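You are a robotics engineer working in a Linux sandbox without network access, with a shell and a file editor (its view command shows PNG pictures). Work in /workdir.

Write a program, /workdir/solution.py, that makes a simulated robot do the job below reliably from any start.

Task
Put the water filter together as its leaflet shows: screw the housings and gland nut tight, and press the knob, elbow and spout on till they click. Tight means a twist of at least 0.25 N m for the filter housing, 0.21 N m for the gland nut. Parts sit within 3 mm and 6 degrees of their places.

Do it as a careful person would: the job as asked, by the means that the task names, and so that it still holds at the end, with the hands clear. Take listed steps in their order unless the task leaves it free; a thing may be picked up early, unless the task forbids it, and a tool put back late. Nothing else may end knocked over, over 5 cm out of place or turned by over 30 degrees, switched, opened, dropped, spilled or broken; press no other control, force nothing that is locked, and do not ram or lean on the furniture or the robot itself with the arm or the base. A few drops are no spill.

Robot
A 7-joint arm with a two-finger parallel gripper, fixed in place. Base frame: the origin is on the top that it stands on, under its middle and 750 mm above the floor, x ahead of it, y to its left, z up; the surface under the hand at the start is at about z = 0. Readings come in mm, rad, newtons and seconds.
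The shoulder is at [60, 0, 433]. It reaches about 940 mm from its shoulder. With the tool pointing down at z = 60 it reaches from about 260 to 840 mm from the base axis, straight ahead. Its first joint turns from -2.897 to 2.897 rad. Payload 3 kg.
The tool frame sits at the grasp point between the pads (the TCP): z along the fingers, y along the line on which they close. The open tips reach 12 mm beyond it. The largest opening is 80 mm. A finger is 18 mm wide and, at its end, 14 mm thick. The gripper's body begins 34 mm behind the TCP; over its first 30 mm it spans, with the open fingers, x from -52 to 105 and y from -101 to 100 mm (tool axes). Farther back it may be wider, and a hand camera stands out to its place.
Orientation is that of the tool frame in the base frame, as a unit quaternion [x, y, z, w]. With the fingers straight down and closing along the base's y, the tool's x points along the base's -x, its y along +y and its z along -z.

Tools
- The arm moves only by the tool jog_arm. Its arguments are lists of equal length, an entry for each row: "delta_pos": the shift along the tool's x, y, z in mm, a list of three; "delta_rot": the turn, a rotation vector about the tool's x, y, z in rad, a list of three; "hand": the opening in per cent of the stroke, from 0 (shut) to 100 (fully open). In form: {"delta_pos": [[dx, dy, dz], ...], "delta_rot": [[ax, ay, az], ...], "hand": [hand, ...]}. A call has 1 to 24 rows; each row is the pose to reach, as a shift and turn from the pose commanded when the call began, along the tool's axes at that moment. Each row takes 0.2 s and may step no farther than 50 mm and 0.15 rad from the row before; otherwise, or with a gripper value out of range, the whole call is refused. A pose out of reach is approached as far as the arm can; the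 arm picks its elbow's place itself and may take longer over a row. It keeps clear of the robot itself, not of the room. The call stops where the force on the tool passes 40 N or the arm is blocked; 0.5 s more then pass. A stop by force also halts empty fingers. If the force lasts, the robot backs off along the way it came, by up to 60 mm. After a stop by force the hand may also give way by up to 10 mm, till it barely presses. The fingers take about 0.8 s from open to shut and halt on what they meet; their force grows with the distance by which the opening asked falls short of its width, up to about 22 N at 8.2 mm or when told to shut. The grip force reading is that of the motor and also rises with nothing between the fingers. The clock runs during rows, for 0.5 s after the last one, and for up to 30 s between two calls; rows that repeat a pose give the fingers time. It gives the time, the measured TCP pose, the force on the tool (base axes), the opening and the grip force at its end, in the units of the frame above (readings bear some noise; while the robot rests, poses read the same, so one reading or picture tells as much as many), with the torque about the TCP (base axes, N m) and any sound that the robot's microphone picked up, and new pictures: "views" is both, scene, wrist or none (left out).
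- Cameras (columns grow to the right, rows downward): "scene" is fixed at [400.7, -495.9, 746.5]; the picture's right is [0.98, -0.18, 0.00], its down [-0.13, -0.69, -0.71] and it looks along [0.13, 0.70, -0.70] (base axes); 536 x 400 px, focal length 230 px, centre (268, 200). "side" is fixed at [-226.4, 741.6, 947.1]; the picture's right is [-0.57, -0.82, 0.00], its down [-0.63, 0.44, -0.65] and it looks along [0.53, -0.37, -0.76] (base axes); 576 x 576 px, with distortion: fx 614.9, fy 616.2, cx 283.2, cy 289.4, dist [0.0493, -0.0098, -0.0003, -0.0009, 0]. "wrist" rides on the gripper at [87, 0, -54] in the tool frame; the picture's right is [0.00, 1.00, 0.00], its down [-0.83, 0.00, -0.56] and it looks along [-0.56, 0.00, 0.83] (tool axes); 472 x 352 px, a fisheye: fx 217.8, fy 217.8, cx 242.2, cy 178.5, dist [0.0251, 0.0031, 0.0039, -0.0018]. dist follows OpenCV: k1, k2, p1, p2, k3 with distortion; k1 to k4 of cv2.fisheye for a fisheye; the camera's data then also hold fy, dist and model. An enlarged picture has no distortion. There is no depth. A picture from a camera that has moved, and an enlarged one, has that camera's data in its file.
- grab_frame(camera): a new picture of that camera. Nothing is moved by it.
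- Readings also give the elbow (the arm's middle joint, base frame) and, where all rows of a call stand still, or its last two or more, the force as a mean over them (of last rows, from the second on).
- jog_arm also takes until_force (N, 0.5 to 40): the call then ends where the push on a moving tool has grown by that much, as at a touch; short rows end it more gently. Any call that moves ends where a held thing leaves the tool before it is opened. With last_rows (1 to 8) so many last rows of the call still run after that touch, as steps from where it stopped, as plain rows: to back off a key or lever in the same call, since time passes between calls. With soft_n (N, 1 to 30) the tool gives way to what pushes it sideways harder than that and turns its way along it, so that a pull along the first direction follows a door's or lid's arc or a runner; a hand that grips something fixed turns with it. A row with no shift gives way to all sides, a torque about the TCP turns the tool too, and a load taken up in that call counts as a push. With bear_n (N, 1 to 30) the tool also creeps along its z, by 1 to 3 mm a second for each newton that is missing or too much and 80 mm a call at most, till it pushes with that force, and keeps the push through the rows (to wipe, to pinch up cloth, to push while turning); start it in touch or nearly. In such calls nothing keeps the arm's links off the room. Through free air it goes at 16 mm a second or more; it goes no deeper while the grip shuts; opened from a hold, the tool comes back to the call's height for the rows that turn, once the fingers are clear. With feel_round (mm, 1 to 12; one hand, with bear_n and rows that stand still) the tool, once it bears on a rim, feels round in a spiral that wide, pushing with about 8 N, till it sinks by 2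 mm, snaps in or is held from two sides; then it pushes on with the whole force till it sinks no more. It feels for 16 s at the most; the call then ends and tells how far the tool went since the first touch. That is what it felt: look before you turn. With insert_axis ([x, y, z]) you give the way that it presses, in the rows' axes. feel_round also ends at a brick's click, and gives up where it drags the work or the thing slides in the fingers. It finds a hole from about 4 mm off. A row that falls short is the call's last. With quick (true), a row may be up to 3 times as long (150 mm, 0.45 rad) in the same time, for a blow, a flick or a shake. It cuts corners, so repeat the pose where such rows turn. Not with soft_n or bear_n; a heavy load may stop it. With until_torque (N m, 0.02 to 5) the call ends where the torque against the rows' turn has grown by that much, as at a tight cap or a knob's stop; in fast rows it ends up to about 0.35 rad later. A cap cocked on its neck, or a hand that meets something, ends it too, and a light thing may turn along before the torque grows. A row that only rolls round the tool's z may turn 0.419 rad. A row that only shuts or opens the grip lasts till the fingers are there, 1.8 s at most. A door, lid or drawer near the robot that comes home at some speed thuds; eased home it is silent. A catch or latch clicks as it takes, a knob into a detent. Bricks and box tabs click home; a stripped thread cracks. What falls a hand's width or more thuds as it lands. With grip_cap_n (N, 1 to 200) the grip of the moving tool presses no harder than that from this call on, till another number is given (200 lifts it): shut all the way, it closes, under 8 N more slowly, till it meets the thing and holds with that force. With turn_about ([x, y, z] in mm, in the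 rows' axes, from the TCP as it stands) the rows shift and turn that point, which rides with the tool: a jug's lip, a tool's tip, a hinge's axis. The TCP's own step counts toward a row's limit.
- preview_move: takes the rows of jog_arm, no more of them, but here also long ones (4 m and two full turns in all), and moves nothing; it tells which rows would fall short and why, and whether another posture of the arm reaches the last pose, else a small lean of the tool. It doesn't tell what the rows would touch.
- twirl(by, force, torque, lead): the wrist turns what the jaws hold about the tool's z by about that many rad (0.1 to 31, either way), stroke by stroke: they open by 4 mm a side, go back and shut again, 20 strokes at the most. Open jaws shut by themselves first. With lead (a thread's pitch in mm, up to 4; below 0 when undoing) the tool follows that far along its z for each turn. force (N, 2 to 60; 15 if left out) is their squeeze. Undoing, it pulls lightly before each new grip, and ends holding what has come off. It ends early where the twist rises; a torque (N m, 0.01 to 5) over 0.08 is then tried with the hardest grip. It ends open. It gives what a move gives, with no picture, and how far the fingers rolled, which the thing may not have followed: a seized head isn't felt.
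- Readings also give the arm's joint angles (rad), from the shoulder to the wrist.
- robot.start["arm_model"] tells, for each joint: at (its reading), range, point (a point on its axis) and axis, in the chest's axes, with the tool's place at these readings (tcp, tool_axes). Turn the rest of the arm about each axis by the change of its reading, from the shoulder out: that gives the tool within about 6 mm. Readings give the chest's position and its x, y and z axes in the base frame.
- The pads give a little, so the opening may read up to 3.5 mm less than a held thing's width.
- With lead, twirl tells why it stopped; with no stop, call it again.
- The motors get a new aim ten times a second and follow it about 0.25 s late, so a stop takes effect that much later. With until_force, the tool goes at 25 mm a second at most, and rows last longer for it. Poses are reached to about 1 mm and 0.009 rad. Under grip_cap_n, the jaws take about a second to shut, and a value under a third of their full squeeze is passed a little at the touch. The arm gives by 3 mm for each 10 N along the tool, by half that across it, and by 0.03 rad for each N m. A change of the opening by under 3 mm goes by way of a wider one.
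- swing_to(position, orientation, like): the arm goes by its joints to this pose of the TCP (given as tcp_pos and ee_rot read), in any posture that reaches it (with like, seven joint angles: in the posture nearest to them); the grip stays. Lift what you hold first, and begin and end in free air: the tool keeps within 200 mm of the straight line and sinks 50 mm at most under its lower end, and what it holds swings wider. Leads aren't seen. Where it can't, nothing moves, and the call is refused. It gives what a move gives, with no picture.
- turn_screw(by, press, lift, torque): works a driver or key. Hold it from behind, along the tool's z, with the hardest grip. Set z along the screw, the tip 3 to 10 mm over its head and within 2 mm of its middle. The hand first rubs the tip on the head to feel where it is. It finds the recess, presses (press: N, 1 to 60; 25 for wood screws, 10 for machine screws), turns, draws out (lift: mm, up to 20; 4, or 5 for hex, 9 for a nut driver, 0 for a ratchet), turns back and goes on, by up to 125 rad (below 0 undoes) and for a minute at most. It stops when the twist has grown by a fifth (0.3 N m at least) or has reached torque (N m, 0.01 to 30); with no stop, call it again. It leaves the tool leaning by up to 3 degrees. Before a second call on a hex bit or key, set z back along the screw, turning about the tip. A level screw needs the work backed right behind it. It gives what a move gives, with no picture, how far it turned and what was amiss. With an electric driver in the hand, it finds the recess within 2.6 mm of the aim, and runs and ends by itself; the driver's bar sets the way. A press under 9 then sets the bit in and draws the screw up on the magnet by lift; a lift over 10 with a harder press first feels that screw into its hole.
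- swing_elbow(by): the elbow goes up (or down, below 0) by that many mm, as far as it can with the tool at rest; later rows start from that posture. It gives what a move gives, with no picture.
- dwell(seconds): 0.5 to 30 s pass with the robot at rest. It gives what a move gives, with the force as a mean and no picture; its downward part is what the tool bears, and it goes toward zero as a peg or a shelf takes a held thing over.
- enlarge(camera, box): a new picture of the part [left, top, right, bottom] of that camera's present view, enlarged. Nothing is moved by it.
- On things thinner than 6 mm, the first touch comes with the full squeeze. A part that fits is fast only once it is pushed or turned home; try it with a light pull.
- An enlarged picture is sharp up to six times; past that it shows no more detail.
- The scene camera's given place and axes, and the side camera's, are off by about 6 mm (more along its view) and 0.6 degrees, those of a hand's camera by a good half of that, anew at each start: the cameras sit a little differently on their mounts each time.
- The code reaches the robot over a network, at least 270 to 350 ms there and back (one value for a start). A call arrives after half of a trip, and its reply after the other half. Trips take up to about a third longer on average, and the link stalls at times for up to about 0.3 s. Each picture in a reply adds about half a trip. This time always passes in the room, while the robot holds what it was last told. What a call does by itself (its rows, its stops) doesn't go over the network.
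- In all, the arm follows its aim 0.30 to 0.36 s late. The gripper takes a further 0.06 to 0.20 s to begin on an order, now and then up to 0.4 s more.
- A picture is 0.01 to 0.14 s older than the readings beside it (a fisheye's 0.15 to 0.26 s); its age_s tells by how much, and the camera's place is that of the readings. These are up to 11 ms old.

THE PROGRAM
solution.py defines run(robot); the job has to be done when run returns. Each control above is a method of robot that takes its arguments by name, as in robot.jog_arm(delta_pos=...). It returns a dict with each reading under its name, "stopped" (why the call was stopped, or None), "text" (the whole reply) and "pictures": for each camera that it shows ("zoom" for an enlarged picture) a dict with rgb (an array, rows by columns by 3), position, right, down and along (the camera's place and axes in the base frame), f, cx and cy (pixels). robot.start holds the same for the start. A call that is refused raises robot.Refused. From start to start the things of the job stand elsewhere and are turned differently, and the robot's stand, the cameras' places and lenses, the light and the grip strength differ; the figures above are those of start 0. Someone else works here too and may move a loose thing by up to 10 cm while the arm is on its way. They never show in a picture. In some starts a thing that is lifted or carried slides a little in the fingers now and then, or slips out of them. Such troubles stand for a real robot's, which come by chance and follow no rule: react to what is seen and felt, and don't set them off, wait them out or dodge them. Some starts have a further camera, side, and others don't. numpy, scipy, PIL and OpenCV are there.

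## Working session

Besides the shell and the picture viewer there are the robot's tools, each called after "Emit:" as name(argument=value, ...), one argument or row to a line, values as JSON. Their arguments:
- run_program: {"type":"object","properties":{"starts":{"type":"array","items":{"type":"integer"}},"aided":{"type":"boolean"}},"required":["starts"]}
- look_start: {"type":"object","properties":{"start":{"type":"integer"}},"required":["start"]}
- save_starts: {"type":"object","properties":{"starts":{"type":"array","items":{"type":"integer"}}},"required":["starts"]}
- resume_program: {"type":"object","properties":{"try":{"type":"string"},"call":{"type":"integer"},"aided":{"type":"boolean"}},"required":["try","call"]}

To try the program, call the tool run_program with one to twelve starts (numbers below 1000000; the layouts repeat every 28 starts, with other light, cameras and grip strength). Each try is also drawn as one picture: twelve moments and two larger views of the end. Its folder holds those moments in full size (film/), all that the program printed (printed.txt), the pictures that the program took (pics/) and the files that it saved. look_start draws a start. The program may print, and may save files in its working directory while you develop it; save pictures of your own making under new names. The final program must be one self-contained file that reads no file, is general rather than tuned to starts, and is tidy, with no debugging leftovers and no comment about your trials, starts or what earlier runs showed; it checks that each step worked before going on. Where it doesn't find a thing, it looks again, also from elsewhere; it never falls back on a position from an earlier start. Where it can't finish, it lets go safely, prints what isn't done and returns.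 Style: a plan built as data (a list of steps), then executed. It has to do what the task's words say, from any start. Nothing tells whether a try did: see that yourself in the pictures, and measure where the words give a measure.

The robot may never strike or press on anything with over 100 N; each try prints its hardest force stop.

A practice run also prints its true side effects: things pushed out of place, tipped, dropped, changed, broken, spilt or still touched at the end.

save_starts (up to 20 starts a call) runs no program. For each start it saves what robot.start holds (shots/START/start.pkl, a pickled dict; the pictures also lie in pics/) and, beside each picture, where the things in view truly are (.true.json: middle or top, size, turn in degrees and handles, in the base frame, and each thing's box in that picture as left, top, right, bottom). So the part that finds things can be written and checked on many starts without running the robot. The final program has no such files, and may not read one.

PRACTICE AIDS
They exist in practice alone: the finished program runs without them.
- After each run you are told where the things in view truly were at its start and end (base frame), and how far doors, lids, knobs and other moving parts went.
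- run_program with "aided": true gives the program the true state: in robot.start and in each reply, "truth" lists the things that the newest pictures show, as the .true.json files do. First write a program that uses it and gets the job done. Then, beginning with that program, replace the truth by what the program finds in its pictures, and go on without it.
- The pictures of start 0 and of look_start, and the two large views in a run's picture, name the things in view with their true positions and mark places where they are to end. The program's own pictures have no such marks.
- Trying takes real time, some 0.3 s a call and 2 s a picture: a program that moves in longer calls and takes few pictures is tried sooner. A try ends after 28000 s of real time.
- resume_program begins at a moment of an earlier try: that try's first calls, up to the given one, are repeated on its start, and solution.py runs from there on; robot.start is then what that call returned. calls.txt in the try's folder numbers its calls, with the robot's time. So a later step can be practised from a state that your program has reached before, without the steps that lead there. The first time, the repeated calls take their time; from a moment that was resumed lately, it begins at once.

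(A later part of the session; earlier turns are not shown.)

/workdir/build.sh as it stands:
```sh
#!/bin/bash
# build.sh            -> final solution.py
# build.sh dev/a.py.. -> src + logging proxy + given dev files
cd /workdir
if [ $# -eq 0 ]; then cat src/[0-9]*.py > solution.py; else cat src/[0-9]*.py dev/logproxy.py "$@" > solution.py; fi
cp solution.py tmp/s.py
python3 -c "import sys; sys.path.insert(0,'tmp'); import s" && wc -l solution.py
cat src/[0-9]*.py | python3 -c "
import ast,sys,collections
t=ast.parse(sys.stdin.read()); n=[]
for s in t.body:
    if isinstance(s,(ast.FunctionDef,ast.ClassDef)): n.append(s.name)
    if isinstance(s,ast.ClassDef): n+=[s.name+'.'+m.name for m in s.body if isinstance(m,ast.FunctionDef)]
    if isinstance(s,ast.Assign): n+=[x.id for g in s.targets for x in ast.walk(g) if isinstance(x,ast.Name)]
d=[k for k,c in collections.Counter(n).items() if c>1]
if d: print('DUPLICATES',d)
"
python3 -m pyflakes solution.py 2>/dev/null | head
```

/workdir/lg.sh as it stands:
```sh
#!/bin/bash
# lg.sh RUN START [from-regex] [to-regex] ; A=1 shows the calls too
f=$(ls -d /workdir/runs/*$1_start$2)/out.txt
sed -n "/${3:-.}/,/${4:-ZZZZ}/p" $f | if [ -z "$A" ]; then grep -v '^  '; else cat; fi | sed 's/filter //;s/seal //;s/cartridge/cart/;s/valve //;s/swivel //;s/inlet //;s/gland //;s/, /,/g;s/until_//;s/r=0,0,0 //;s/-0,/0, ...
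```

Emit:
run_program(
  starts=[113,141,30,33,34,37,38,40,43,44,47,52],
  aided=true,
)

```text
start 113: the program ran to its end; ended at 1260 s after 837 calls; force stops 1, the hardest at 40 N; side effects: none; picture: runs/046_start113/film.png
truly, at the start (base frame, mm): seal ring middle [540.0, 170.0, 20.0], turned 0.0 degrees; white cartridge middle [220.0, 76.0, 43.0], turned -10.0 degrees; seal ring middle [620.0, 170.0, 20.0], turned 0.0 degrees; black cartridge middle [107.0, 340.0, 43.0], turned -126.0 degrees; seal ring middle [700.0, 170.0, 20.0], turned 0.0 degrees; orange cartridge middle [377.0, 315.0, 43.0], turned -53.0 degrees; valve spindle middle [570.0, 75.0, 22.0], turned -100.0 degrees; filter housing middle [-133.0, 342.0, 60.0], turned 51.0 degrees; filter housing middle [252.0, 341.0, 60.0], turned 157.0 degrees; filter housing middle [46.0, 450.0, 60.0], turned -91.0 degrees; gland nut middle [630.0, 469.0, 7.0], turned 119.0 degrees; valve knob middle [648.0, 417.0, 10.0], turned -173.0 degrees; swivel spout middle [662.0, 335.0, 86.0], turned -90.0 degrees; inlet elbow middle [750.0, 148.0, 11.0], turned 102.0 degrees; water filter leaflet middle [373.0, 507.0, 133.0], turned -4.0 degrees; filter base middle [290.0, 215.0, 32.0], turned 0.0 degrees
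truly, at the end (base frame, mm): seal ring middle [272.0, 215.0, 34.0], turned -10.0 degrees; white cartridge middle [118.0, 76.0, 17.0], turned 32.0 degrees; seal ring middle [190.0, 214.0, 34.0], turned -9.0 degrees; black cartridge middle [107.0, 340.0, 43.0], turned -126.0 degrees; seal ring middle [354.0, 214.0, 34.0], turned 20.0 degrees; orange cartridge middle [377.0, 315.0, 43.0], turned -53.0 degrees; valve spindle middle [570.0, 75.0, 22.0], turned -100.0 degrees; filter housing middle [-133.0, 342.0, 60.0], turned 51.0 degrees; filter housing middle [252.0, 341.0, 60.0], turned 157.0 degrees; filter housing middle [46.0, 450.0, 60.0], turned -91.0 degrees; gland nut middle [630.0, 469.0, 7.0], turned 119.0 degrees; valve knob middle [648.0, 417.0, 10.0], turned -173.0 degrees; swivel spout middle [662.0, 335.0, 86.0], turned -90.0 degrees; inlet elbow middle [750.0, 148.0, 11.0], turned 102.0 degrees
white cartridge: the white cartridge slipped out of the fingers
white cartridge: the hand cannot get at the white cartridge
white cartridge: the hand cannot get at the white cartridge
white cartridge: the hand cannot get at the white cartridge
Stopped: the white cartridge has been tried 4 times
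Not done: white cartridge, stand it on its pin
Not done: black cartridge, stand it on its pin
Not done: orange cartridge, stand it on its pin
Not done: filter housing 1, screw it tight
Not done: filter housing 2, screw it tight
Not done: filter housing 3, screw it tight
Not done: valve spindle, stand it in the valve
Not done: gland nut, screw it tight
Not done: valve knob, press it on
Not done: inlet elbow, press it in
Not done: swivel spout, press it in

start 141: the program ran to its end; ended at 2661 s after 1213 calls; force stops 0; side effects: none; picture: runs/046_start141/film.png
truly, at the start (base frame, mm): seal ring middle [540.0, 170.0, 20.0], turned 0.0 degrees; white cartridge middle [220.0, 76.0, 43.0], turned -10.0 degrees; seal ring middle [620.0, 170.0, 20.0], turned 0.0 degrees; black cartridge middle [107.0, 340.0, 43.0], turned -126.0 degrees; seal ring middle [700.0, 170.0, 20.0], turned 0.0 degrees; orange cartridge middle [377.0, 315.0, 43.0], turned -53.0 degrees; valve spindle middle [570.0, 75.0, 22.0], turned -100.0 degrees; filter housing middle [-133.0, 342.0, 60.0], turned 51.0 degrees; filter housing middle [252.0, 341.0, 60.0], turned 157.0 degrees; filter housing middle [46.0, 450.0, 60.0], turned -91.0 degrees; gland nut middle [630.0, 469.0, 7.0], turned 119.0 degrees; valve knob middle [648.0, 417.0, 10.0], turned -173.0 degrees; swivel spout middle [662.0, 335.0, 86.0], turned -90.0 degrees; inlet elbow middle [750.0, 148.0, 11.0], turned 102.0 degrees; water filter leaflet middle [373.0, 507.0, 133.0], turned -4.0 degrees; filter base middle [290.0, 215.0, 32.0], turned 0.0 degrees
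truly, at the end (base frame, mm): seal ring middle [272.0, 235.0, 34.0], turned 69.0 degrees; white cartridge middle [190.0, 235.0, 91.0], turned 20.0 degrees; seal ring middle [190.0, 235.0, 34.0], turned -149.0 degrees; black cartridge middle [272.0, 236.0, 91.0], turned -145.0 degrees; seal ring middle [353.0, 236.0, 34.0], turned 65.0 degrees; orange cartridge middle [354.0, 236.0, 91.0], turned -63.0 degrees; valve spindle middle [431.0, 210.0, 54.0], turned -101.0 degrees; filter housing middle [354.0, 236.0, 96.0], turned -120.0 degrees; filter housing middle [272.0, 236.0, 96.0], turned 130.0 degrees; filter housing middle [190.0, 235.0, 96.0], turned -59.0 degrees; gland nut middle [430.0, 210.0, 46.0], turned 69.0 degrees; valve knob middle [431.0, 210.0, 73.0], turned -83.0 degrees; swivel spout middle [662.0, 335.0, 86.0], turned -90.0 degrees; inlet elbow middle [570.0, 74.0, 8.0], turned 27.0 degrees; filter parts board middle [620.0, 252.0, 22.0], turned 0.0 degrees; filter base middle [290.0, 236.0, 32.0], turned 0.0 degrees
seal ring 1: the seal ring 1 slipped out of the fingers
seal ring 1: the seal ring 1 does not sit as it should
inlet elbow: the inlet elbow slipped out of the fingers
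inlet elbow: no grip on the inlet elbow suits its seat
inlet elbow: no grip on the inlet elbow suits its seat
inlet elbow: no grip on the inlet elbow suits its seat
Stopped: the inlet elbow has been tried 4 times
Not done: inlet elbow, press it in
Not done: swivel spout, press it in

start 30: the program ran to its end; ended at 1883 s after 728 calls; force stops 1, the hardest at 40 N; side effects: none; picture: runs/046_start30/film.png
truly, at the start (base frame, mm): seal ring middle [21.0, -290.0, 20.0], turned -135.0 degrees; white cartridge middle [383.0, 195.0, 43.0], turned 107.0 degrees; seal ring middle [-35.0, -346.0, 20.0], turned -135.0 degrees; black cartridge middle [532.0, 146.0, 43.0], turned 135.0 degrees; seal ring middle [-92.0, -403.0, 20.0], turned -135.0 degrees; orange cartridge middle [507.0, -35.0, 43.0], turned -126.0 degrees; valve spindle middle [0.0, -409.0, 32.0], turned 112.0 degrees; filter housing middle [212.0, 71.0, 60.0], turned 129.0 degrees; filter housing middle [471.0, 213.0, 60.0], turned 39.0 degrees; filter housing middle [406.0, -154.0, 60.0], turned -179.0 degrees; gland nut middle [-80.0, -284.0, 7.0], turned 87.0 degrees; valve knob middle [-211.0, -359.0, 10.0], turned 94.0 degrees; swivel spout middle [52.0, -493.0, 86.0], turned 135.0 degrees; inlet elbow middle [192.0, -466.0, 8.0], turned -106.0 degrees; water filter leaflet middle [444.0, -365.0, 133.0], turned -137.0 degrees; filter base middle [230.0, -145.0, 32.0], turned -135.0 degrees
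truly, at the end (base frame, mm): seal ring middle [185.0, -190.0, 34.0], turned -126.0 degrees; white cartridge middle [301.0, -74.0, 91.0], turned 31.0 degrees; seal ring middle [301.0, -74.0, 34.0], turned -125.0 degrees; black cartridge middle [243.0, -133.0, 91.0], turned -141.0 degrees; seal ring middle [242.0, -133.0, 34.0], turned -173.0 degrees; orange cartridge middle [184.0, -191.0, 91.0], turned -30.0 degrees; valve spindle middle [113.0, -225.0, 54.0], turned -88.0 degrees; filter housing middle [185.0, -190.0, 96.0], turned 36.0 degrees; filter housing middle [301.0, -74.0, 96.0], turned -53.0 degrees; filter housing middle [243.0, -132.0, 96.0], turned 160.0 degrees; gland nut middle [-78.0, -286.0, 7.0], turned -92.0 degrees; valve knob middle [-211.0, -359.0, 10.0], turned 94.0 degrees; swivel spout middle [52.0, -493.0, 86.0], turned 135.0 degrees; inlet elbow middle [192.0, -466.0, 8.0], turned -106.0 degrees; filter parts board middle [23.0, -405.0, 22.0], turned -135.0 degrees; filter base middle [230.0, -145.0, 32.0], turned -135.0 degrees
filter housing 2: the filter housing 2 slipped out of the fingers
gland nut: the gland nut slipped out of the fingers
gland nut: the gland nut would not go on
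gland nut: the gland nut would not go on
gland nut: the gland nut would not go on
Stopped: the gland nut has been tried 4 times
Not done: gland nut, screw it tight
Not done: valve knob, press it on
Not done: inlet elbow, press it in
Not done: swivel spout, press it in

start 33: the program ran to its end; ended at 2161 s after 861 calls; force stops 0; side effects: none; picture: runs/046_start33/film.png
truly, at the start (base frame, mm): seal ring middle [79.0, -223.0, 20.0], turned -133.0 degrees; white cartridge middle [565.0, 262.0, 43.0], turned -41.0 degrees; seal ring middle [24.0, -282.0, 20.0], turned -133.0 degrees; black cartridge middle [689.0, 127.0, 43.0], turned -30.0 degrees; seal ring middle [-30.0, -340.0, 20.0], turned -133.0 degrees; orange cartridge middle [412.0, 226.0, 43.0], turned 179.0 degrees; valve spindle middle [369.0, -153.0, 22.0], turned -86.0 degrees; filter housing middle [220.0, 39.0, 60.0], turned -124.0 degrees; filter housing middle [472.0, 168.0, 60.0], turned -1.0 degrees; filter housing middle [366.0, 317.0, 60.0], turned 55.0 degrees; gland nut middle [257.0, -453.0, 7.0], turned -27.0 degrees; valve knob middle [-58.0, -188.0, 10.0], turned 57.0 degrees; swivel spout middle [117.0, -425.0, 86.0], turned 137.0 degrees; inlet elbow middle [196.0, -305.0, 18.0], turned 107.0 degrees; water filter leaflet middle [526.0, -253.0, 133.0], turned -128.0 degrees; grow dome middle [670.0, 274.0, 19.0], turned -135.0 degrees
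truly, at the end (base frame, mm): seal ring middle [311.0, -61.0, 34.0], turned -116.0 degrees; white cartridge middle [369.0, -4.0, 91.0], turned 64.0 degrees; seal ring middle [369.0, -4.0, 34.0], turned -86.0 degrees; black cartridge middle [311.0, -61.0, 91.0], turned 65.0 degrees; seal ring middle [252.0, -118.0, 34.0], turned -17.0 degrees; orange cartridge middle [253.0, -119.0, 91.0], turned -86.0 degrees; valve spindle middle [180.0, -154.0, 54.0], turned -75.0 degrees; filter housing middle [252.0, -119.0, 96.0], turned -69.0 degrees; filter housing middle [369.0, -4.0, 96.0], turned -64.0 degrees; filter housing middle [311.0, -61.0, 96.0], turned 2.0 degrees; gland nut middle [180.0, -154.0, 46.0], turned 58.0 degrees; valve knob middle [180.0, -154.0, 73.0], turned 89.0 degrees; swivel spout middle [197.0, -171.0, 109.0], turned -136.0 degrees; inlet elbow middle [419.0, 46.0, 52.0], turned -134.0 degrees; filter base middle [298.0, -74.0, 32.0], turned -135.0 degrees; filter parts board middle [84.0, -338.0, 22.0], turned -133.0 degrees
filter housing 3: the filter housing 3 slipped out of the fingers
gland nut: there is no room to turn the gland nut

start 34: the program ran to its end; ended at 3021 s after 1343 calls; force stops 0; side effects: none; picture: runs/046_start34/film.png
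truly, at the start (base frame, mm): seal ring middle [92.0, -219.0, 20.0], turned -135.0 degrees; white cartridge middle [431.0, 287.0, 43.0], turned -115.0 degrees; seal ring middle [35.0, -276.0, 20.0], turned -135.0 degrees; black cartridge middle [228.0, 139.0, 43.0], turned 3.0 degrees; seal ring middle [-21.0, -332.0, 20.0], turned -135.0 degrees; orange cartridge middle [537.0, 17.0, 43.0], turned 27.0 degrees; valve spindle middle [180.0, -320.0, 32.0], turned -156.0 degrees; filter housing middle [602.0, 211.0, 60.0], turned 138.0 degrees; filter housing middle [785.0, 85.0, 60.0], turned -156.0 degrees; filter housing middle [528.0, 141.0, 60.0], turned 140.0 degrees; gland nut middle [-5.0, -183.0, 7.0], turned 73.0 degrees; valve knob middle [-150.0, -196.0, 10.0], turned -156.0 degrees; swivel spout middle [122.0, -422.0, 86.0], turned 135.0 degrees; inlet elbow middle [-42.0, -446.0, 8.0], turned -58.0 degrees; water filter leaflet middle [424.0, -337.0, 133.0], turned -134.0 degrees
truly, at the end (base frame, mm): seal ring middle [311.0, -61.0, 34.0], turned -36.0 degrees; white cartridge middle [370.0, -3.0, 91.0], turned -29.0 degrees; seal ring middle [369.0, -4.0, 34.0], turned -96.0 degrees; black cartridge middle [311.0, -61.0, 91.0], turned -34.0 degrees; seal ring middle [253.0, -118.0, 34.0], turned -86.0 degrees; orange cartridge middle [253.0, -119.0, 91.0], turned 132.0 degrees; valve spindle middle [180.0, -154.0, 54.0], turned 127.0 degrees; filter housing middle [253.0, -119.0, 96.0], turned 125.0 degrees; filter housing middle [370.0, -4.0, 96.0], turned 87.0 degrees; filter housing middle [311.0, -61.0, 96.0], turned 57.0 degrees; gland nut middle [180.0, -153.0, 46.0], turned 86.0 degrees; valve knob middle [180.0, -154.0, 73.0], turned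 -82.0 degrees; swivel spout middle [123.0, -422.0, 86.0], turned 135.0 degrees; inlet elbow middle [37.0, -369.0, 18.0], turned -16.0 degrees; filter parts board middle [94.0, -334.0, 22.0], turned -135.0 degrees; water filter leaflet middle [424.0, -337.0, 133.0], turned -134.0 degrees
valve spindle: the valve spindle slipped out of the fingers
gland nut: there is no room to turn the gland nut
gland nut: there is no room to turn the gland nut
inlet elbow: no grip on the inlet elbow suits its seat
inlet elbow: no grip on the inlet elbow suits its seat
inlet elbow: no grip on the inlet elbow suits its seat
inlet elbow: no grip on the inlet elbow suits its seat
Stopped: the inlet elbow has been tried 4 times
Not done: inlet elbow, press it in
Not done: swivel spout, press it in

start 37: the program ran to its end; ended at 1953 s after 768 calls; force stops 0; side effects: none; picture: runs/046_start37/film.png
truly, at the start (base frame, mm): seal ring middle [202.0, -204.0, 20.0], turned -84.0 degrees; white cartridge middle [397.0, 157.0, 43.0], turned -142.0 degrees; seal ring middle [211.0, -284.0, 20.0], turned -84.0 degrees; black cartridge middle [396.0, 281.0, 43.0], turned -10.0 degrees; seal ring middle [219.0, -363.0, 20.0], turned -84.0 degrees; orange cartridge middle [514.0, 398.0, 43.0], turned -26.0 degrees; valve spindle middle [365.0, 59.0, 22.0], turned -80.0 degrees; filter housing middle [355.0, 366.0, 60.0], turned -159.0 degrees; filter housing middle [145.0, 335.0, 60.0], turned -90.0 degrees; filter housing middle [31.0, 404.0, 60.0], turned -126.0 degrees; gland nut middle [307.0, -436.0, 7.0], turned -94.0 degrees; valve knob middle [333.0, -255.0, 20.0], turned 23.0 degrees; swivel spout middle [379.0, -307.0, 86.0], turned -174.0 degrees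; inlet elbow middle [481.0, -249.0, 8.0], turned 151.0 degrees; water filter leaflet middle [552.0, 63.0, 133.0], turned -89.0 degrees; filter base middle [265.0, 60.0, 32.0], turned -90.0 degrees
truly, at the end (base frame, mm): seal ring middle [263.0, 159.0, 34.0], turned -1.0 degrees; white cartridge middle [263.0, 159.0, 91.0], turned -94.0 degrees; seal ring middle [261.0, 79.0, 34.0], turned -1.0 degrees; black cartridge middle [261.0, 78.0, 91.0], turned 88.0 degrees; seal ring middle [259.0, -3.0, 34.0], turned 82.0 degrees; orange cartridge middle [259.0, -4.0, 91.0], turned 58.0 degrees; valve spindle middle [231.0, -80.0, 54.0], turned -162.0 degrees; filter housing middle [261.0, 78.0, 96.0], turned -129.0 degrees; filter housing middle [259.0, -4.0, 96.0], turned -140.0 degrees; filter housing middle [263.0, 160.0, 96.0], turned -145.0 degrees; gland nut middle [231.0, -79.0, 46.0], turned -11.0 degrees; valve knob middle [231.0, -80.0, 73.0], turned 133.0 degrees; swivel spout middle [254.0, -79.0, 109.0], turned -93.0 degrees; inlet elbow middle [265.0, 230.0, 52.0], turned -91.0 degrees; filter base middle [260.0, 60.0, 32.0], turned -92.0 degrees; filter parts board middle [292.0, -274.0, 22.0], turned -84.0 degrees

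start 38: the program ran to its end; ended at 2459 s after 1035 calls; force stops 0; side effects: none; picture: runs/046_start38/film.png
truly, at the start (base frame, mm): seal ring middle [27.0, -286.0, 20.0], turned -140.0 degrees; white cartridge middle [570.0, -115.0, 43.0], turned 93.0 degrees; seal ring middle [-34.0, -337.0, 20.0], turned -140.0 degrees; black cartridge middle [291.0, 242.0, 43.0], turned -70.0 degrees; seal ring middle [-96.0, -388.0, 20.0], turned -140.0 degrees; orange cartridge middle [461.0, 9.0, 43.0], turned -138.0 degrees; valve spindle middle [80.0, -400.0, 32.0], turned -86.0 degrees; filter housing middle [294.0, -250.0, 60.0], turned -100.0 degrees; filter housing middle [220.0, 111.0, 60.0], turned -145.0 degrees; filter housing middle [597.0, -10.0, 60.0], turned 9.0 degrees; gland nut middle [168.0, -390.0, 14.0], turned -60.0 degrees; valve knob middle [-198.0, -337.0, 10.0], turned -70.0 degrees; swivel spout middle [38.0, -491.0, 86.0], turned 130.0 degrees; inlet elbow middle [-79.0, -492.0, 12.0], turned -170.0 degrees; filter parts board middle [18.0, -401.0, 22.0], turned -140.0 degrees; water filter leaflet middle [428.0, -356.0, 133.0], turned -132.0 degrees
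truly, at the end (base frame, mm): seal ring middle [242.0, -133.0, 34.0], turned -145.0 degrees; white cartridge middle [300.0, -74.0, 91.0], turned -32.0 degrees; seal ring middle [300.0, -74.0, 34.0], turned -115.0 degrees; black cartridge middle [243.0, -132.0, 91.0], turned -156.0 degrees; seal ring middle [184.0, -190.0, 34.0], turned 145.0 degrees; orange cartridge middle [184.0, -190.0, 91.0], turned -74.0 degrees; valve spindle middle [112.0, -226.0, 54.0], turned -132.0 degrees; filter housing middle [243.0, -132.0, 96.0], turned -89.0 degrees; filter housing middle [185.0, -190.0, 96.0], turned 111.0 degrees; filter housing middle [301.0, -74.0, 96.0], turned 26.0 degrees; gland nut middle [112.0, -225.0, 46.0], turned -38.0 degrees; valve knob middle [112.0, -226.0, 73.0], turned -125.0 degrees; swivel spout middle [410.0, 10.0, 20.0], turned -170.0 degrees; inlet elbow middle [351.0, -25.0, 52.0], turned -136.0 degrees; grow dome middle [600.0, 204.0, 19.0], turned -135.0 degrees; level float middle [562.0, 272.0, 45.0], turned -135.0 degrees
black cartridge: the black cartridge could not be carried to its place
swivel spout: the swivel spout slipped out of the fingers
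swivel spout: the swivel spout would not go on
swivel spout: the swivel spout came loose again
swivel spout: the swivel spout slipped out of the fingers
Stopped: the swivel spout has been tried 4 times
Not done: swivel spout, press it in

start 40: the program ran to its end; ended at 1575 s after 643 calls; force stops 0; side effects: none; picture: runs/046_start40/film.png
truly, at the start (base frame, mm): seal ring middle [227.0, 121.0, 20.0], turned -91.0 degrees; white cartridge middle [363.0, 490.0, 43.0], turned 5.0 degrees; seal ring middle [225.0, 41.0, 20.0], turned -91.0 degrees; black cartridge middle [10.0, 481.0, 43.0], turned 140.0 degrees; seal ring middle [224.0, -39.0, 20.0], turned -91.0 degrees; orange cartridge middle [164.0, 708.0, 43.0], turned 89.0 degrees; valve spindle middle [410.0, -114.0, 22.0], turned -118.0 degrees; filter housing middle [189.0, 798.0, 60.0], turned 76.0 degrees; filter housing middle [377.0, 714.0, 60.0], turned -127.0 degrees; filter housing middle [107.0, 502.0, 60.0], turned -71.0 degrees; gland nut middle [340.0, -116.0, 7.0], turned -111.0 degrees; valve knob middle [480.0, 114.0, 10.0], turned -85.0 degrees; swivel spout middle [389.0, -4.0, 86.0], turned 179.0 degrees; inlet elbow middle [257.0, -126.0, 8.0], turned -95.0 degrees; filter parts board middle [308.0, 39.0, 22.0], turned -91.0 degrees; water filter leaflet middle [549.0, 423.0, 133.0], turned -97.0 degrees
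truly, at the end (base frame, mm): seal ring middle [263.0, 293.0, 34.0], turned -172.0 degrees; white cartridge middle [265.0, 458.0, 91.0], turned 16.0 degrees; seal ring middle [265.0, 457.0, 34.0], turned -152.0 degrees; black cartridge middle [264.0, 375.0, 91.0], turned 100.0 degrees; seal ring middle [264.0, 375.0, 34.0], turned -131.0 degrees; orange cartridge middle [263.0, 294.0, 91.0], turned 48.0 degrees; valve spindle middle [237.0, 218.0, 54.0], turned 101.0 degrees; filter housing middle [265.0, 458.0, 96.0], turned 57.0 degrees; filter housing middle [264.0, 376.0, 96.0], turned -165.0 degrees; filter housing middle [264.0, 294.0, 96.0], turned -110.0 degrees; gland nut middle [237.0, 218.0, 46.0], turned -14.0 degrees; valve knob middle [237.0, 218.0, 73.0], turned -14.0 degrees; swivel spout middle [261.0, 218.0, 109.0], turned -91.0 degrees; inlet elbow middle [266.0, 528.0, 52.0], turned -91.0 degrees; filter base middle [264.0, 358.0, 32.0], turned -90.0 degrees; filter parts board middle [307.0, 39.0, 22.0], turned -91.0 degrees

start 43: the program ran to its end; ended at 1662 s after 607 calls; force stops 0; side effects: none; picture: runs/046_start43/film.png
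truly, at the start (base frame, mm): seal ring middle [21.0, -290.0, 20.0], turned -135.0 degrees; white cartridge middle [408.0, -136.0, 43.0], turned -39.0 degrees; seal ring middle [-35.0, -346.0, 20.0], turned -135.0 degrees; black cartridge middle [690.0, -36.0, 43.0], turned -37.0 degrees; seal ring middle [-92.0, -403.0, 20.0], turned -135.0 degrees; orange cartridge middle [575.0, 5.0, 43.0], turned -78.0 degrees; valve spindle middle [-8.0, -591.0, 22.0], turned -164.0 degrees; filter housing middle [311.0, -253.0, 60.0], turned -50.0 degrees; filter housing middle [405.0, 182.0, 60.0], turned -134.0 degrees; filter housing middle [440.0, 286.0, 60.0], turned -80.0 degrees; gland nut middle [158.0, -574.0, 7.0], turned -45.0 degrees; valve knob middle [-88.0, -178.0, 10.0], turned -167.0 degrees; swivel spout middle [52.0, -493.0, 86.0], turned 135.0 degrees; inlet elbow middle [137.0, -355.0, 20.0], turned 108.0 degrees; water filter leaflet middle [444.0, -378.0, 133.0], turned -137.0 degrees; filter base middle [230.0, -145.0, 32.0], turned -135.0 degrees
truly, at the end (base frame, mm): seal ring middle [186.0, -190.0, 34.0], turned -95.0 degrees; white cartridge middle [302.0, -74.0, 91.0], turned -154.0 degrees; seal ring middle [244.0, -132.0, 34.0], turned -146.0 degrees; black cartridge middle [244.0, -132.0, 91.0], turned 78.0 degrees; seal ring middle [302.0, -74.0, 34.0], turned -134.0 degrees; orange cartridge middle [186.0, -190.0, 91.0], turned -10.0 degrees; valve spindle middle [114.0, -225.0, 54.0], turned -94.0 degrees; filter housing middle [186.0, -190.0, 96.0], turned -57.0 degrees; filter housing middle [302.0, -74.0, 96.0], turned 159.0 degrees; filter housing middle [244.0, -132.0, 96.0], turned -133.0 degrees; gland nut middle [114.0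, -225.0, 46.0], turned 156.0 degrees; valve knob middle [114.0, -225.0, 73.0], turned -172.0 degrees; swivel spout middle [131.0, -242.0, 109.0], turned -134.0 degrees; inlet elbow middle [352.0, -24.0, 52.0], turned -134.0 degrees; filter base middle [232.0, -144.0, 32.0], turned -135.0 degrees; filter parts board middle [23.0, -405.0, 22.0], turned -135.0 degrees

start 44: the program ran to its end; ended at 2445 s after 875 calls; force stops 0; side effects: none; picture: runs/046_start44/film.png
truly, at the start (base frame, mm): seal ring middle [235.0, -68.0, 20.0], turned -139.0 degrees; white cartridge middle [726.0, 217.0, 43.0], turned 148.0 degrees; seal ring middle [175.0, -120.0, 20.0], turned -139.0 degrees; black cartridge middle [627.0, 233.0, 43.0], turned 143.0 degrees; seal ring middle [115.0, -173.0, 20.0], turned -139.0 degrees; orange cartridge middle [599.0, 64.0, 43.0], turned -60.0 degrees; valve spindle middle [288.0, -106.0, 32.0], turned 12.0 degrees; filter housing middle [447.0, 257.0, 60.0], turned -43.0 degrees; filter housing middle [779.0, 146.0, 60.0], turned 55.0 degrees; filter housing middle [850.0, 265.0, 60.0], turned 171.0 degrees; gland nut middle [246.0, -144.0, 17.0], turned -64.0 degrees; valve knob middle [175.0, -320.0, 14.0], turned -65.0 degrees; swivel spout middle [252.0, -272.0, 86.0], turned 131.0 degrees; inlet elbow middle [380.0, -289.0, 8.0], turned -36.0 degrees; water filter leaflet middle [643.0, -136.0, 133.0], turned -140.0 degrees; filter parts board middle [229.0, -182.0, 22.0], turned -139.0 degrees
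truly, at the end (base frame, mm): seal ring middle [396.0, 21.0, 34.0], turned -35.0 degrees; white cartridge middle [512.0, 137.0, 91.0], turned 158.0 degrees; seal ring middle [512.0, 138.0, 34.0], turned -145.0 degrees; black cartridge middle [454.0, 79.0, 91.0], turned 98.0 degrees; seal ring middle [455.0, 79.0, 34.0], turned -55.0 degrees; orange cartridge middle [397.0, 22.0, 91.0], turned -55.0 degrees; valve spindle middle [324.0, -14.0, 54.0], turned 35.0 degrees; filter housing middle [454.0, 80.0, 96.0], turned -56.0 degrees; filter housing middle [512.0, 138.0, 96.0], turned 53.0 degrees; filter housing middle [396.0, 22.0, 96.0], turned 20.0 degrees; gland nut middle [324.0, -14.0, 46.0], turned -64.0 degrees; valve knob middle [445.0, 259.0, 10.0], turned 17.0 degrees; swivel spout middle [252.0, -272.0, 86.0], turned 131.0 degrees; inlet elbow middle [380.0, -289.0, 8.0], turned -36.0 degrees; filter base middle [442.0, 67.0, 32.0], turned -135.0 degrees; level float middle [774.0, 484.0, 45.0], turned -135.0 degrees
black cartridge: the black cartridge does not sit as it should
black cartridge: the black cartridge slipped out of the fingers
valve knob: the valve knob slipped out of the fingers
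valve knob: the valve knob would not go on
valve knob: the valve knob would not go on
valve knob: the valve knob would not go on
Stopped: the valve knob has been tried 4 times
Not done: valve knob, press it on
Not done: inlet elbow, press it in
Not done: swivel spout, press it in

start 47: the program ran to its end; ended at 1875 s after 743 calls; force stops 0; side effects: none; picture: runs/046_start47/film.png
truly, at the start (base frame, mm): seal ring middle [213.0, -185.0, 20.0], turned -87.0 degrees; white cartridge middle [142.0, 266.0, 43.0], turned -96.0 degrees; seal ring middle [217.0, -265.0, 20.0], turned -87.0 degrees; black cartridge middle [140.0, 439.0, 43.0], turned -173.0 degrees; seal ring middle [221.0, -345.0, 20.0], turned -87.0 degrees; orange cartridge middle [474.0, 345.0, 43.0], turned -139.0 degrees; valve spindle middle [114.0, -277.0, 22.0], turned -113.0 degrees; filter housing middle [393.0, 182.0, 60.0], turned 72.0 degrees; filter housing middle [214.0, 431.0, 60.0], turned 38.0 degrees; filter housing middle [378.0, 285.0, 60.0], turned -151.0 degrees; gland nut middle [322.0, -388.0, 12.0], turned 104.0 degrees; valve knob middle [402.0, -419.0, 10.0], turned -54.0 degrees; swivel spout middle [384.0, -299.0, 86.0], turned -177.0 degrees; inlet elbow middle [196.0, -435.0, 8.0], turned -141.0 degrees; water filter leaflet middle [561.0, 31.0, 133.0], turned -90.0 degrees; filter parts board middle [299.0, -261.0, 22.0], turned -87.0 degrees
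truly, at the end (base frame, mm): seal ring middle [260.0, 77.0, 34.0], turned -52.0 degrees; white cartridge middle [262.0, 159.0, 91.0], turned -128.0 degrees; seal ring middle [258.0, -6.0, 34.0], turned -32.0 degrees; black cartridge middle [260.0, 77.0, 91.0], turned -95.0 degrees; seal ring middle [262.0, 158.0, 34.0], turned 79.0 degrees; orange cartridge middle [257.0, -5.0, 91.0], turned -90.0 degrees; valve spindle middle [229.0, -81.0, 54.0], turned -56.0 degrees; filter housing middle [257.0, -6.0, 96.0], turned 112.0 degrees; filter housing middle [262.0, 158.0, 96.0], turned -41.0 degrees; filter housing middle [260.0, 76.0, 96.0], turned 179.0 degrees; gland nut middle [229.0, -81.0, 46.0], turned 20.0 degrees; valve knob middle [229.0, -81.0, 73.0], turned 14.0 degrees; swivel spout middle [253.0, -81.0, 109.0], turned -92.0 degrees; inlet elbow middle [264.0, 229.0, 52.0], turned -92.0 degrees; filter base middle [259.0, 58.0, 32.0], turned -92.0 degrees; filter parts board middle [298.0, -262.0, 22.0], turned -87.0 degrees

start 52: the program ran to its end; ended at 1327 s after 511 calls; force stops 0; side effects: none; picture: runs/046_start52/film.png
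truly, at the start (base frame, mm): seal ring middle [203.0, -322.0, 20.0], turned -93.0 degrees; white cartridge middle [371.0, 142.0, 43.0], turned -136.0 degrees; seal ring middle [199.0, -402.0, 20.0], turned -93.0 degrees; black cartridge middle [264.0, 231.0, 43.0], turned -136.0 degrees; seal ring middle [194.0, -482.0, 20.0], turned -93.0 degrees; orange cartridge middle [192.0, 218.0, 43.0], turned 159.0 degrees; valve spindle middle [366.0, -263.0, 7.0], turned 177.0 degrees; filter housing middle [382.0, 19.0, 60.0], turned 127.0 degrees; filter housing middle [382.0, 323.0, 60.0], turned -80.0 degrees; filter housing middle [127.0, 298.0, 60.0], turned 69.0 degrees; gland nut middle [313.0, -294.0, 17.0], turned 90.0 degrees; valve knob middle [361.0, -229.0, 10.0], turned -151.0 degrees; swivel spout middle [361.0, -453.0, 86.0], turned 177.0 degrees; inlet elbow middle [249.0, -543.0, 8.0], turned -162.0 degrees; water filter leaflet middle [545.0, 67.0, 133.0], turned -87.0 degrees; filter base middle [265.0, -40.0, 32.0], turned -90.0 degrees
truly, at the end (base frame, mm): seal ring middle [263.0, -95.0, 34.0], turned -79.0 degrees; white cartridge middle [260.0, 69.0, 91.0], turned -145.0 degrees; seal ring middle [260.0, 69.0, 34.0], turned -91.0 degrees; black cartridge middle [262.0, -14.0, 91.0], turned -144.0 degrees; seal ring middle [261.0, -14.0, 34.0], turned -109.0 degrees; orange cartridge middle [263.0, -96.0, 91.0], turned 40.0 degrees; valve spindle middle [223.0, -443.0, 17.0], turned 51.0 degrees; filter housing middle [264.0, -96.0, 96.0], turned 138.0 degrees; filter housing middle [262.0, -14.0, 96.0], turned -97.0 degrees; filter housing middle [260.0, 68.0, 96.0], turned 3.0 degrees; gland nut middle [313.0, -294.0, 17.0], turned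 90.0 degrees; valve knob middle [361.0, -229.0, 10.0], turned -151.0 degrees; swivel spout middle [361.0, -452.0, 86.0], turned 177.0 degrees; inlet elbow middle [249.0, -543.0, 8.0], turned -162.0 degrees; filter parts board middle [281.0, -406.0, 22.0], turned -93.0 degrees; filter base middle [262.0, -32.0, 32.0], turned -89.0 degrees
valve spindle: the valve spindle slipped out of the fingers
valve spindle: the hand cannot get at the valve spindle
valve spindle: the hand cannot get at the valve spindle
valve spindle: the hand cannot get at the valve spindle
Stopped: the valve spindle has been tried 4 times
Not done: valve spindle, stand it in the valve
Not done: gland nut, screw it tight
Not done: valve knob, press it on
Not done: inlet elbow, press it in
Not done: swivel spout, press it in
```

```bash
cd /workdir; ./build.sh; for s in 30 44 52; do echo == $s; ./lg.sh 046 $s | awk '/slipped/{n++} n' | grep -v "^LOCA\|^CONF\|^FINAL" | awk -v s=$s '/(nut|knob|spindle).*slipped/{p=1} p' | head -16 | cut -c1-190; done; grep -h "FINAL.*\(nut\|knob\|spindle\)" runs/046_start{30,44,52}/out.txt
```

```text
1983 solution.py
== 30
PRINT nut: the gland nut slipped out of the fingers
SRCH #495 nut False s0.00 (-78.4,-284.7,0.0 y-10 t0.9) err [2.7,-59.7,-0.0] tilt 180 views 2 cpu 0.3
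SRCH #501 nut True s0.77 (-80.0,-226.0,-1.1 y-0 t2.4) err [0.8,-0.8,-1.1] tilt 180 views 2 cpu 1.0
SRCH #508 nut True s0.74 (-79.9,-225.9,-1.1 y-0 t2.4) err [0.9,-0.8,-1.1] tilt 180 views 2 cpu 0.8
PREP nut at (-79.9,-225.9,-1.1 y-0 t2.4) err [0.9,-0.8,-1.1] tilt 180 cost 13 lean 12 w30.6 to base cpu 1
GRIP nut True gap 29.5 of 30.6 force 43.0
SIGHT #523 nut foot moved [0. 0. 0.] turned [0. 0. 0.] err [0.1,-0.4,-1.7] tilt 178 (before err [0.1,-0.4,-1.7] tilt 178) base moved [-0.7 -1.2] goal (111.9,-227.4,43.4 y75 t0.0)
LOWER nut False calls 17 d [-0.1  0.4 10.7] err [-0.2,-0.1,-0.9] tilt 178
SIGHT #543 nut foot moved [0. 0. 0.] turned [0. 0. 0.] err [-0.0,-0.4,-0.9] tilt 178 (before err [-0.0,-0.4,-0.9] tilt 178) base moved [0.1 0.2] goal (111.9,-227.0,43.4 y75 t0.0)
LOWER nut False calls 16 d [ 0.2 -0.1 12.4] err [0.1,-0.2,-1.2] tilt 178
PRINT nut: the gland nut would not go on
SIGHT #563 nut foot moved [0. 0. 0.] turned [0. 0. 0.] err [-0.1,0.0,-1.5] tilt 178 (before err [-0.1,0.0,-1.5] tilt 178) base moved [0. 0.] goal (-78.3,-285.8,0.0 y150 t0.0)
LOWER nut True calls 2 d [-0.9  0.2 -0.6] err [-0.3,-0.5,-0.6] tilt 178
SRCH #589 nut True s0.75 (-78.6,-285.9,-0.0 y0 t0.0) err [0.4,-0.9,-0.0] tilt 180 views 2 cpu 0.8
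PREP nut at (-78.6,-285.9,-0.0 y0 t0.0) err [0.4,-0.9,-0.0] tilt 180 cost 12 lean 12 w30.6 to base cpu 1
GRIP nut True gap 29.8 of 30.6 force 42.8
== 44
PRINT knob: the valve knob slipped out of the fingers
SRCH #639 knob False s0.00 (353.0,-62.9,0.0 y-91 t7.9) err [-6.0,63.9,-1.1] tilt 180 views 2 cpu 0.0
SRCH #645 knob True s0.71 (358.6,-126.7,2.1 y-0 t3.2) err [0.1,-0.8,1.1] tilt 180 views 2 cpu 0.6
SRCH #652 knob True s0.74 (357.6,-126.5,3.1 y-0 t0.5) err [-0.4,-0.5,2.1] tilt 180 views 2 cpu 0.8
PREP knob at (357.6,-126.5,3.1 y-0 t0.5) err [-0.4,-0.5,2.1] tilt 180 cost 11 lean 0 w28 to base cpu 1
GRIP knob True gap 27.1 of 28 force 33.8
SIGHT #666 knob foot moved [0. 0. 0.] turned [0. 0. 0.] err [-0.2,0.1,2.9] tilt 179 (before err [-0.2,0.1,2.9] tilt 179) base moved [-0.2  0.1] goal (324.5,-13.3,64.0 y-115 t0.0)
LOWER knob False calls 16 d [-0.   1.4 18.9] err [-0.5,0.1,2.9] tilt 179
SIGHT #685 knob foot moved [0. 0. 0.] turned [0. 0. 0.] err [0.2,-0.4,2.5] tilt 180 (before err [0.2,-0.4,2.5] tilt 180) base moved [0.  0.2] goal (324.6,-13.2,64.0 y-115 t0.0)
LOWER knob False calls 16 d [ 2.9  1.6 19.5] err [-0.5,-0.5,2.5] tilt 179
PRINT knob: the valve knob would not go on
SIGHT #706 knob foot moved [0. 0. 0.] turned [0. 0. 0.] err [-0.1,0.4,2.6] tilt 179 (before err [-0.1,0.4,2.6] tilt 179) base moved [0. 0.] goal (447.4,257.1,0.0 y-30 t0.0)
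LOWER knob True calls 2 d [-5.6  2.1  3.4] err [-0.2,0.2,2.4] tilt 179
MOVED #713 knob [327.0,-11.0,101.0] -> [442.0,259.0,10.0] tilt 180 tcp [423.  86. 312.]
SRCH #733 knob True s0.72 (441.8,259.1,3.8 y1 t0.1) err [-0.2,0.1,2.8] tilt 180 views 2 cpu 0.8
PREP knob at (441.8,259.1,3.8 y1 t0.1) err [-0.2,0.1,2.8] tilt 180 cost 9 lean 0 w28 to base cpu 2
== 52
PRINT spindle: the valve spindle slipped out of the fingers
SRCH #464 spindle True s0.83 (240.0,-456.4,17.0 y-128 t90.0) err [-0.3,0.2,-0.0] tilt 90 views 2 cpu 1.0
PRINT spindle: the hand cannot get at the valve spindle
SRCH #486 spindle True s0.84 (239.6,-456.6,17.0 y51 t90.0) err [-0.6,0.1,-0.0] tilt 90 views 2 cpu 1.2
PRINT spindle: the hand cannot get at the valve spindle
SRCH #509 spindle True s0.84 (239.7,-456.5,17.0 y51 t90.0) err [-0.5,0.2,-0.0] tilt 90 views 2 cpu 1.1
PRINT spindle: the hand cannot get at the valve spindle
PRINT Stopped: the spindle has been tried 4 times
PRINT Not done: spindle,stand it in the valve
PRINT Not done: nut,screw it tight
PRINT Not done: knob,press it on
PRINT Not done: elbow,press it in
PRINT Not done: spout,press it in
END t1327 cpu 107
FINAL valve spindle [137.9 -26.5  54. ] 0 47
FINAL gland nut [ 316.2 -118.1    7. ] 180 43
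FINAL valve knob [ 462.  -160.3   10. ] 0 229
FINAL valve spindle [140.2 -25.7  54. ] 0 169
FINAL gland nut [140.2 -25.7  46. ] 0 70
FINAL valve knob [-139.6 -129.9   10. ] 180 151
FINAL valve spindle [410.9 -46.5  17. ] 90 140
FINAL gland nut [263.7  46.4  17. ] 0 179
FINAL valve knob [199.7  95.7  10. ] 0 298
```

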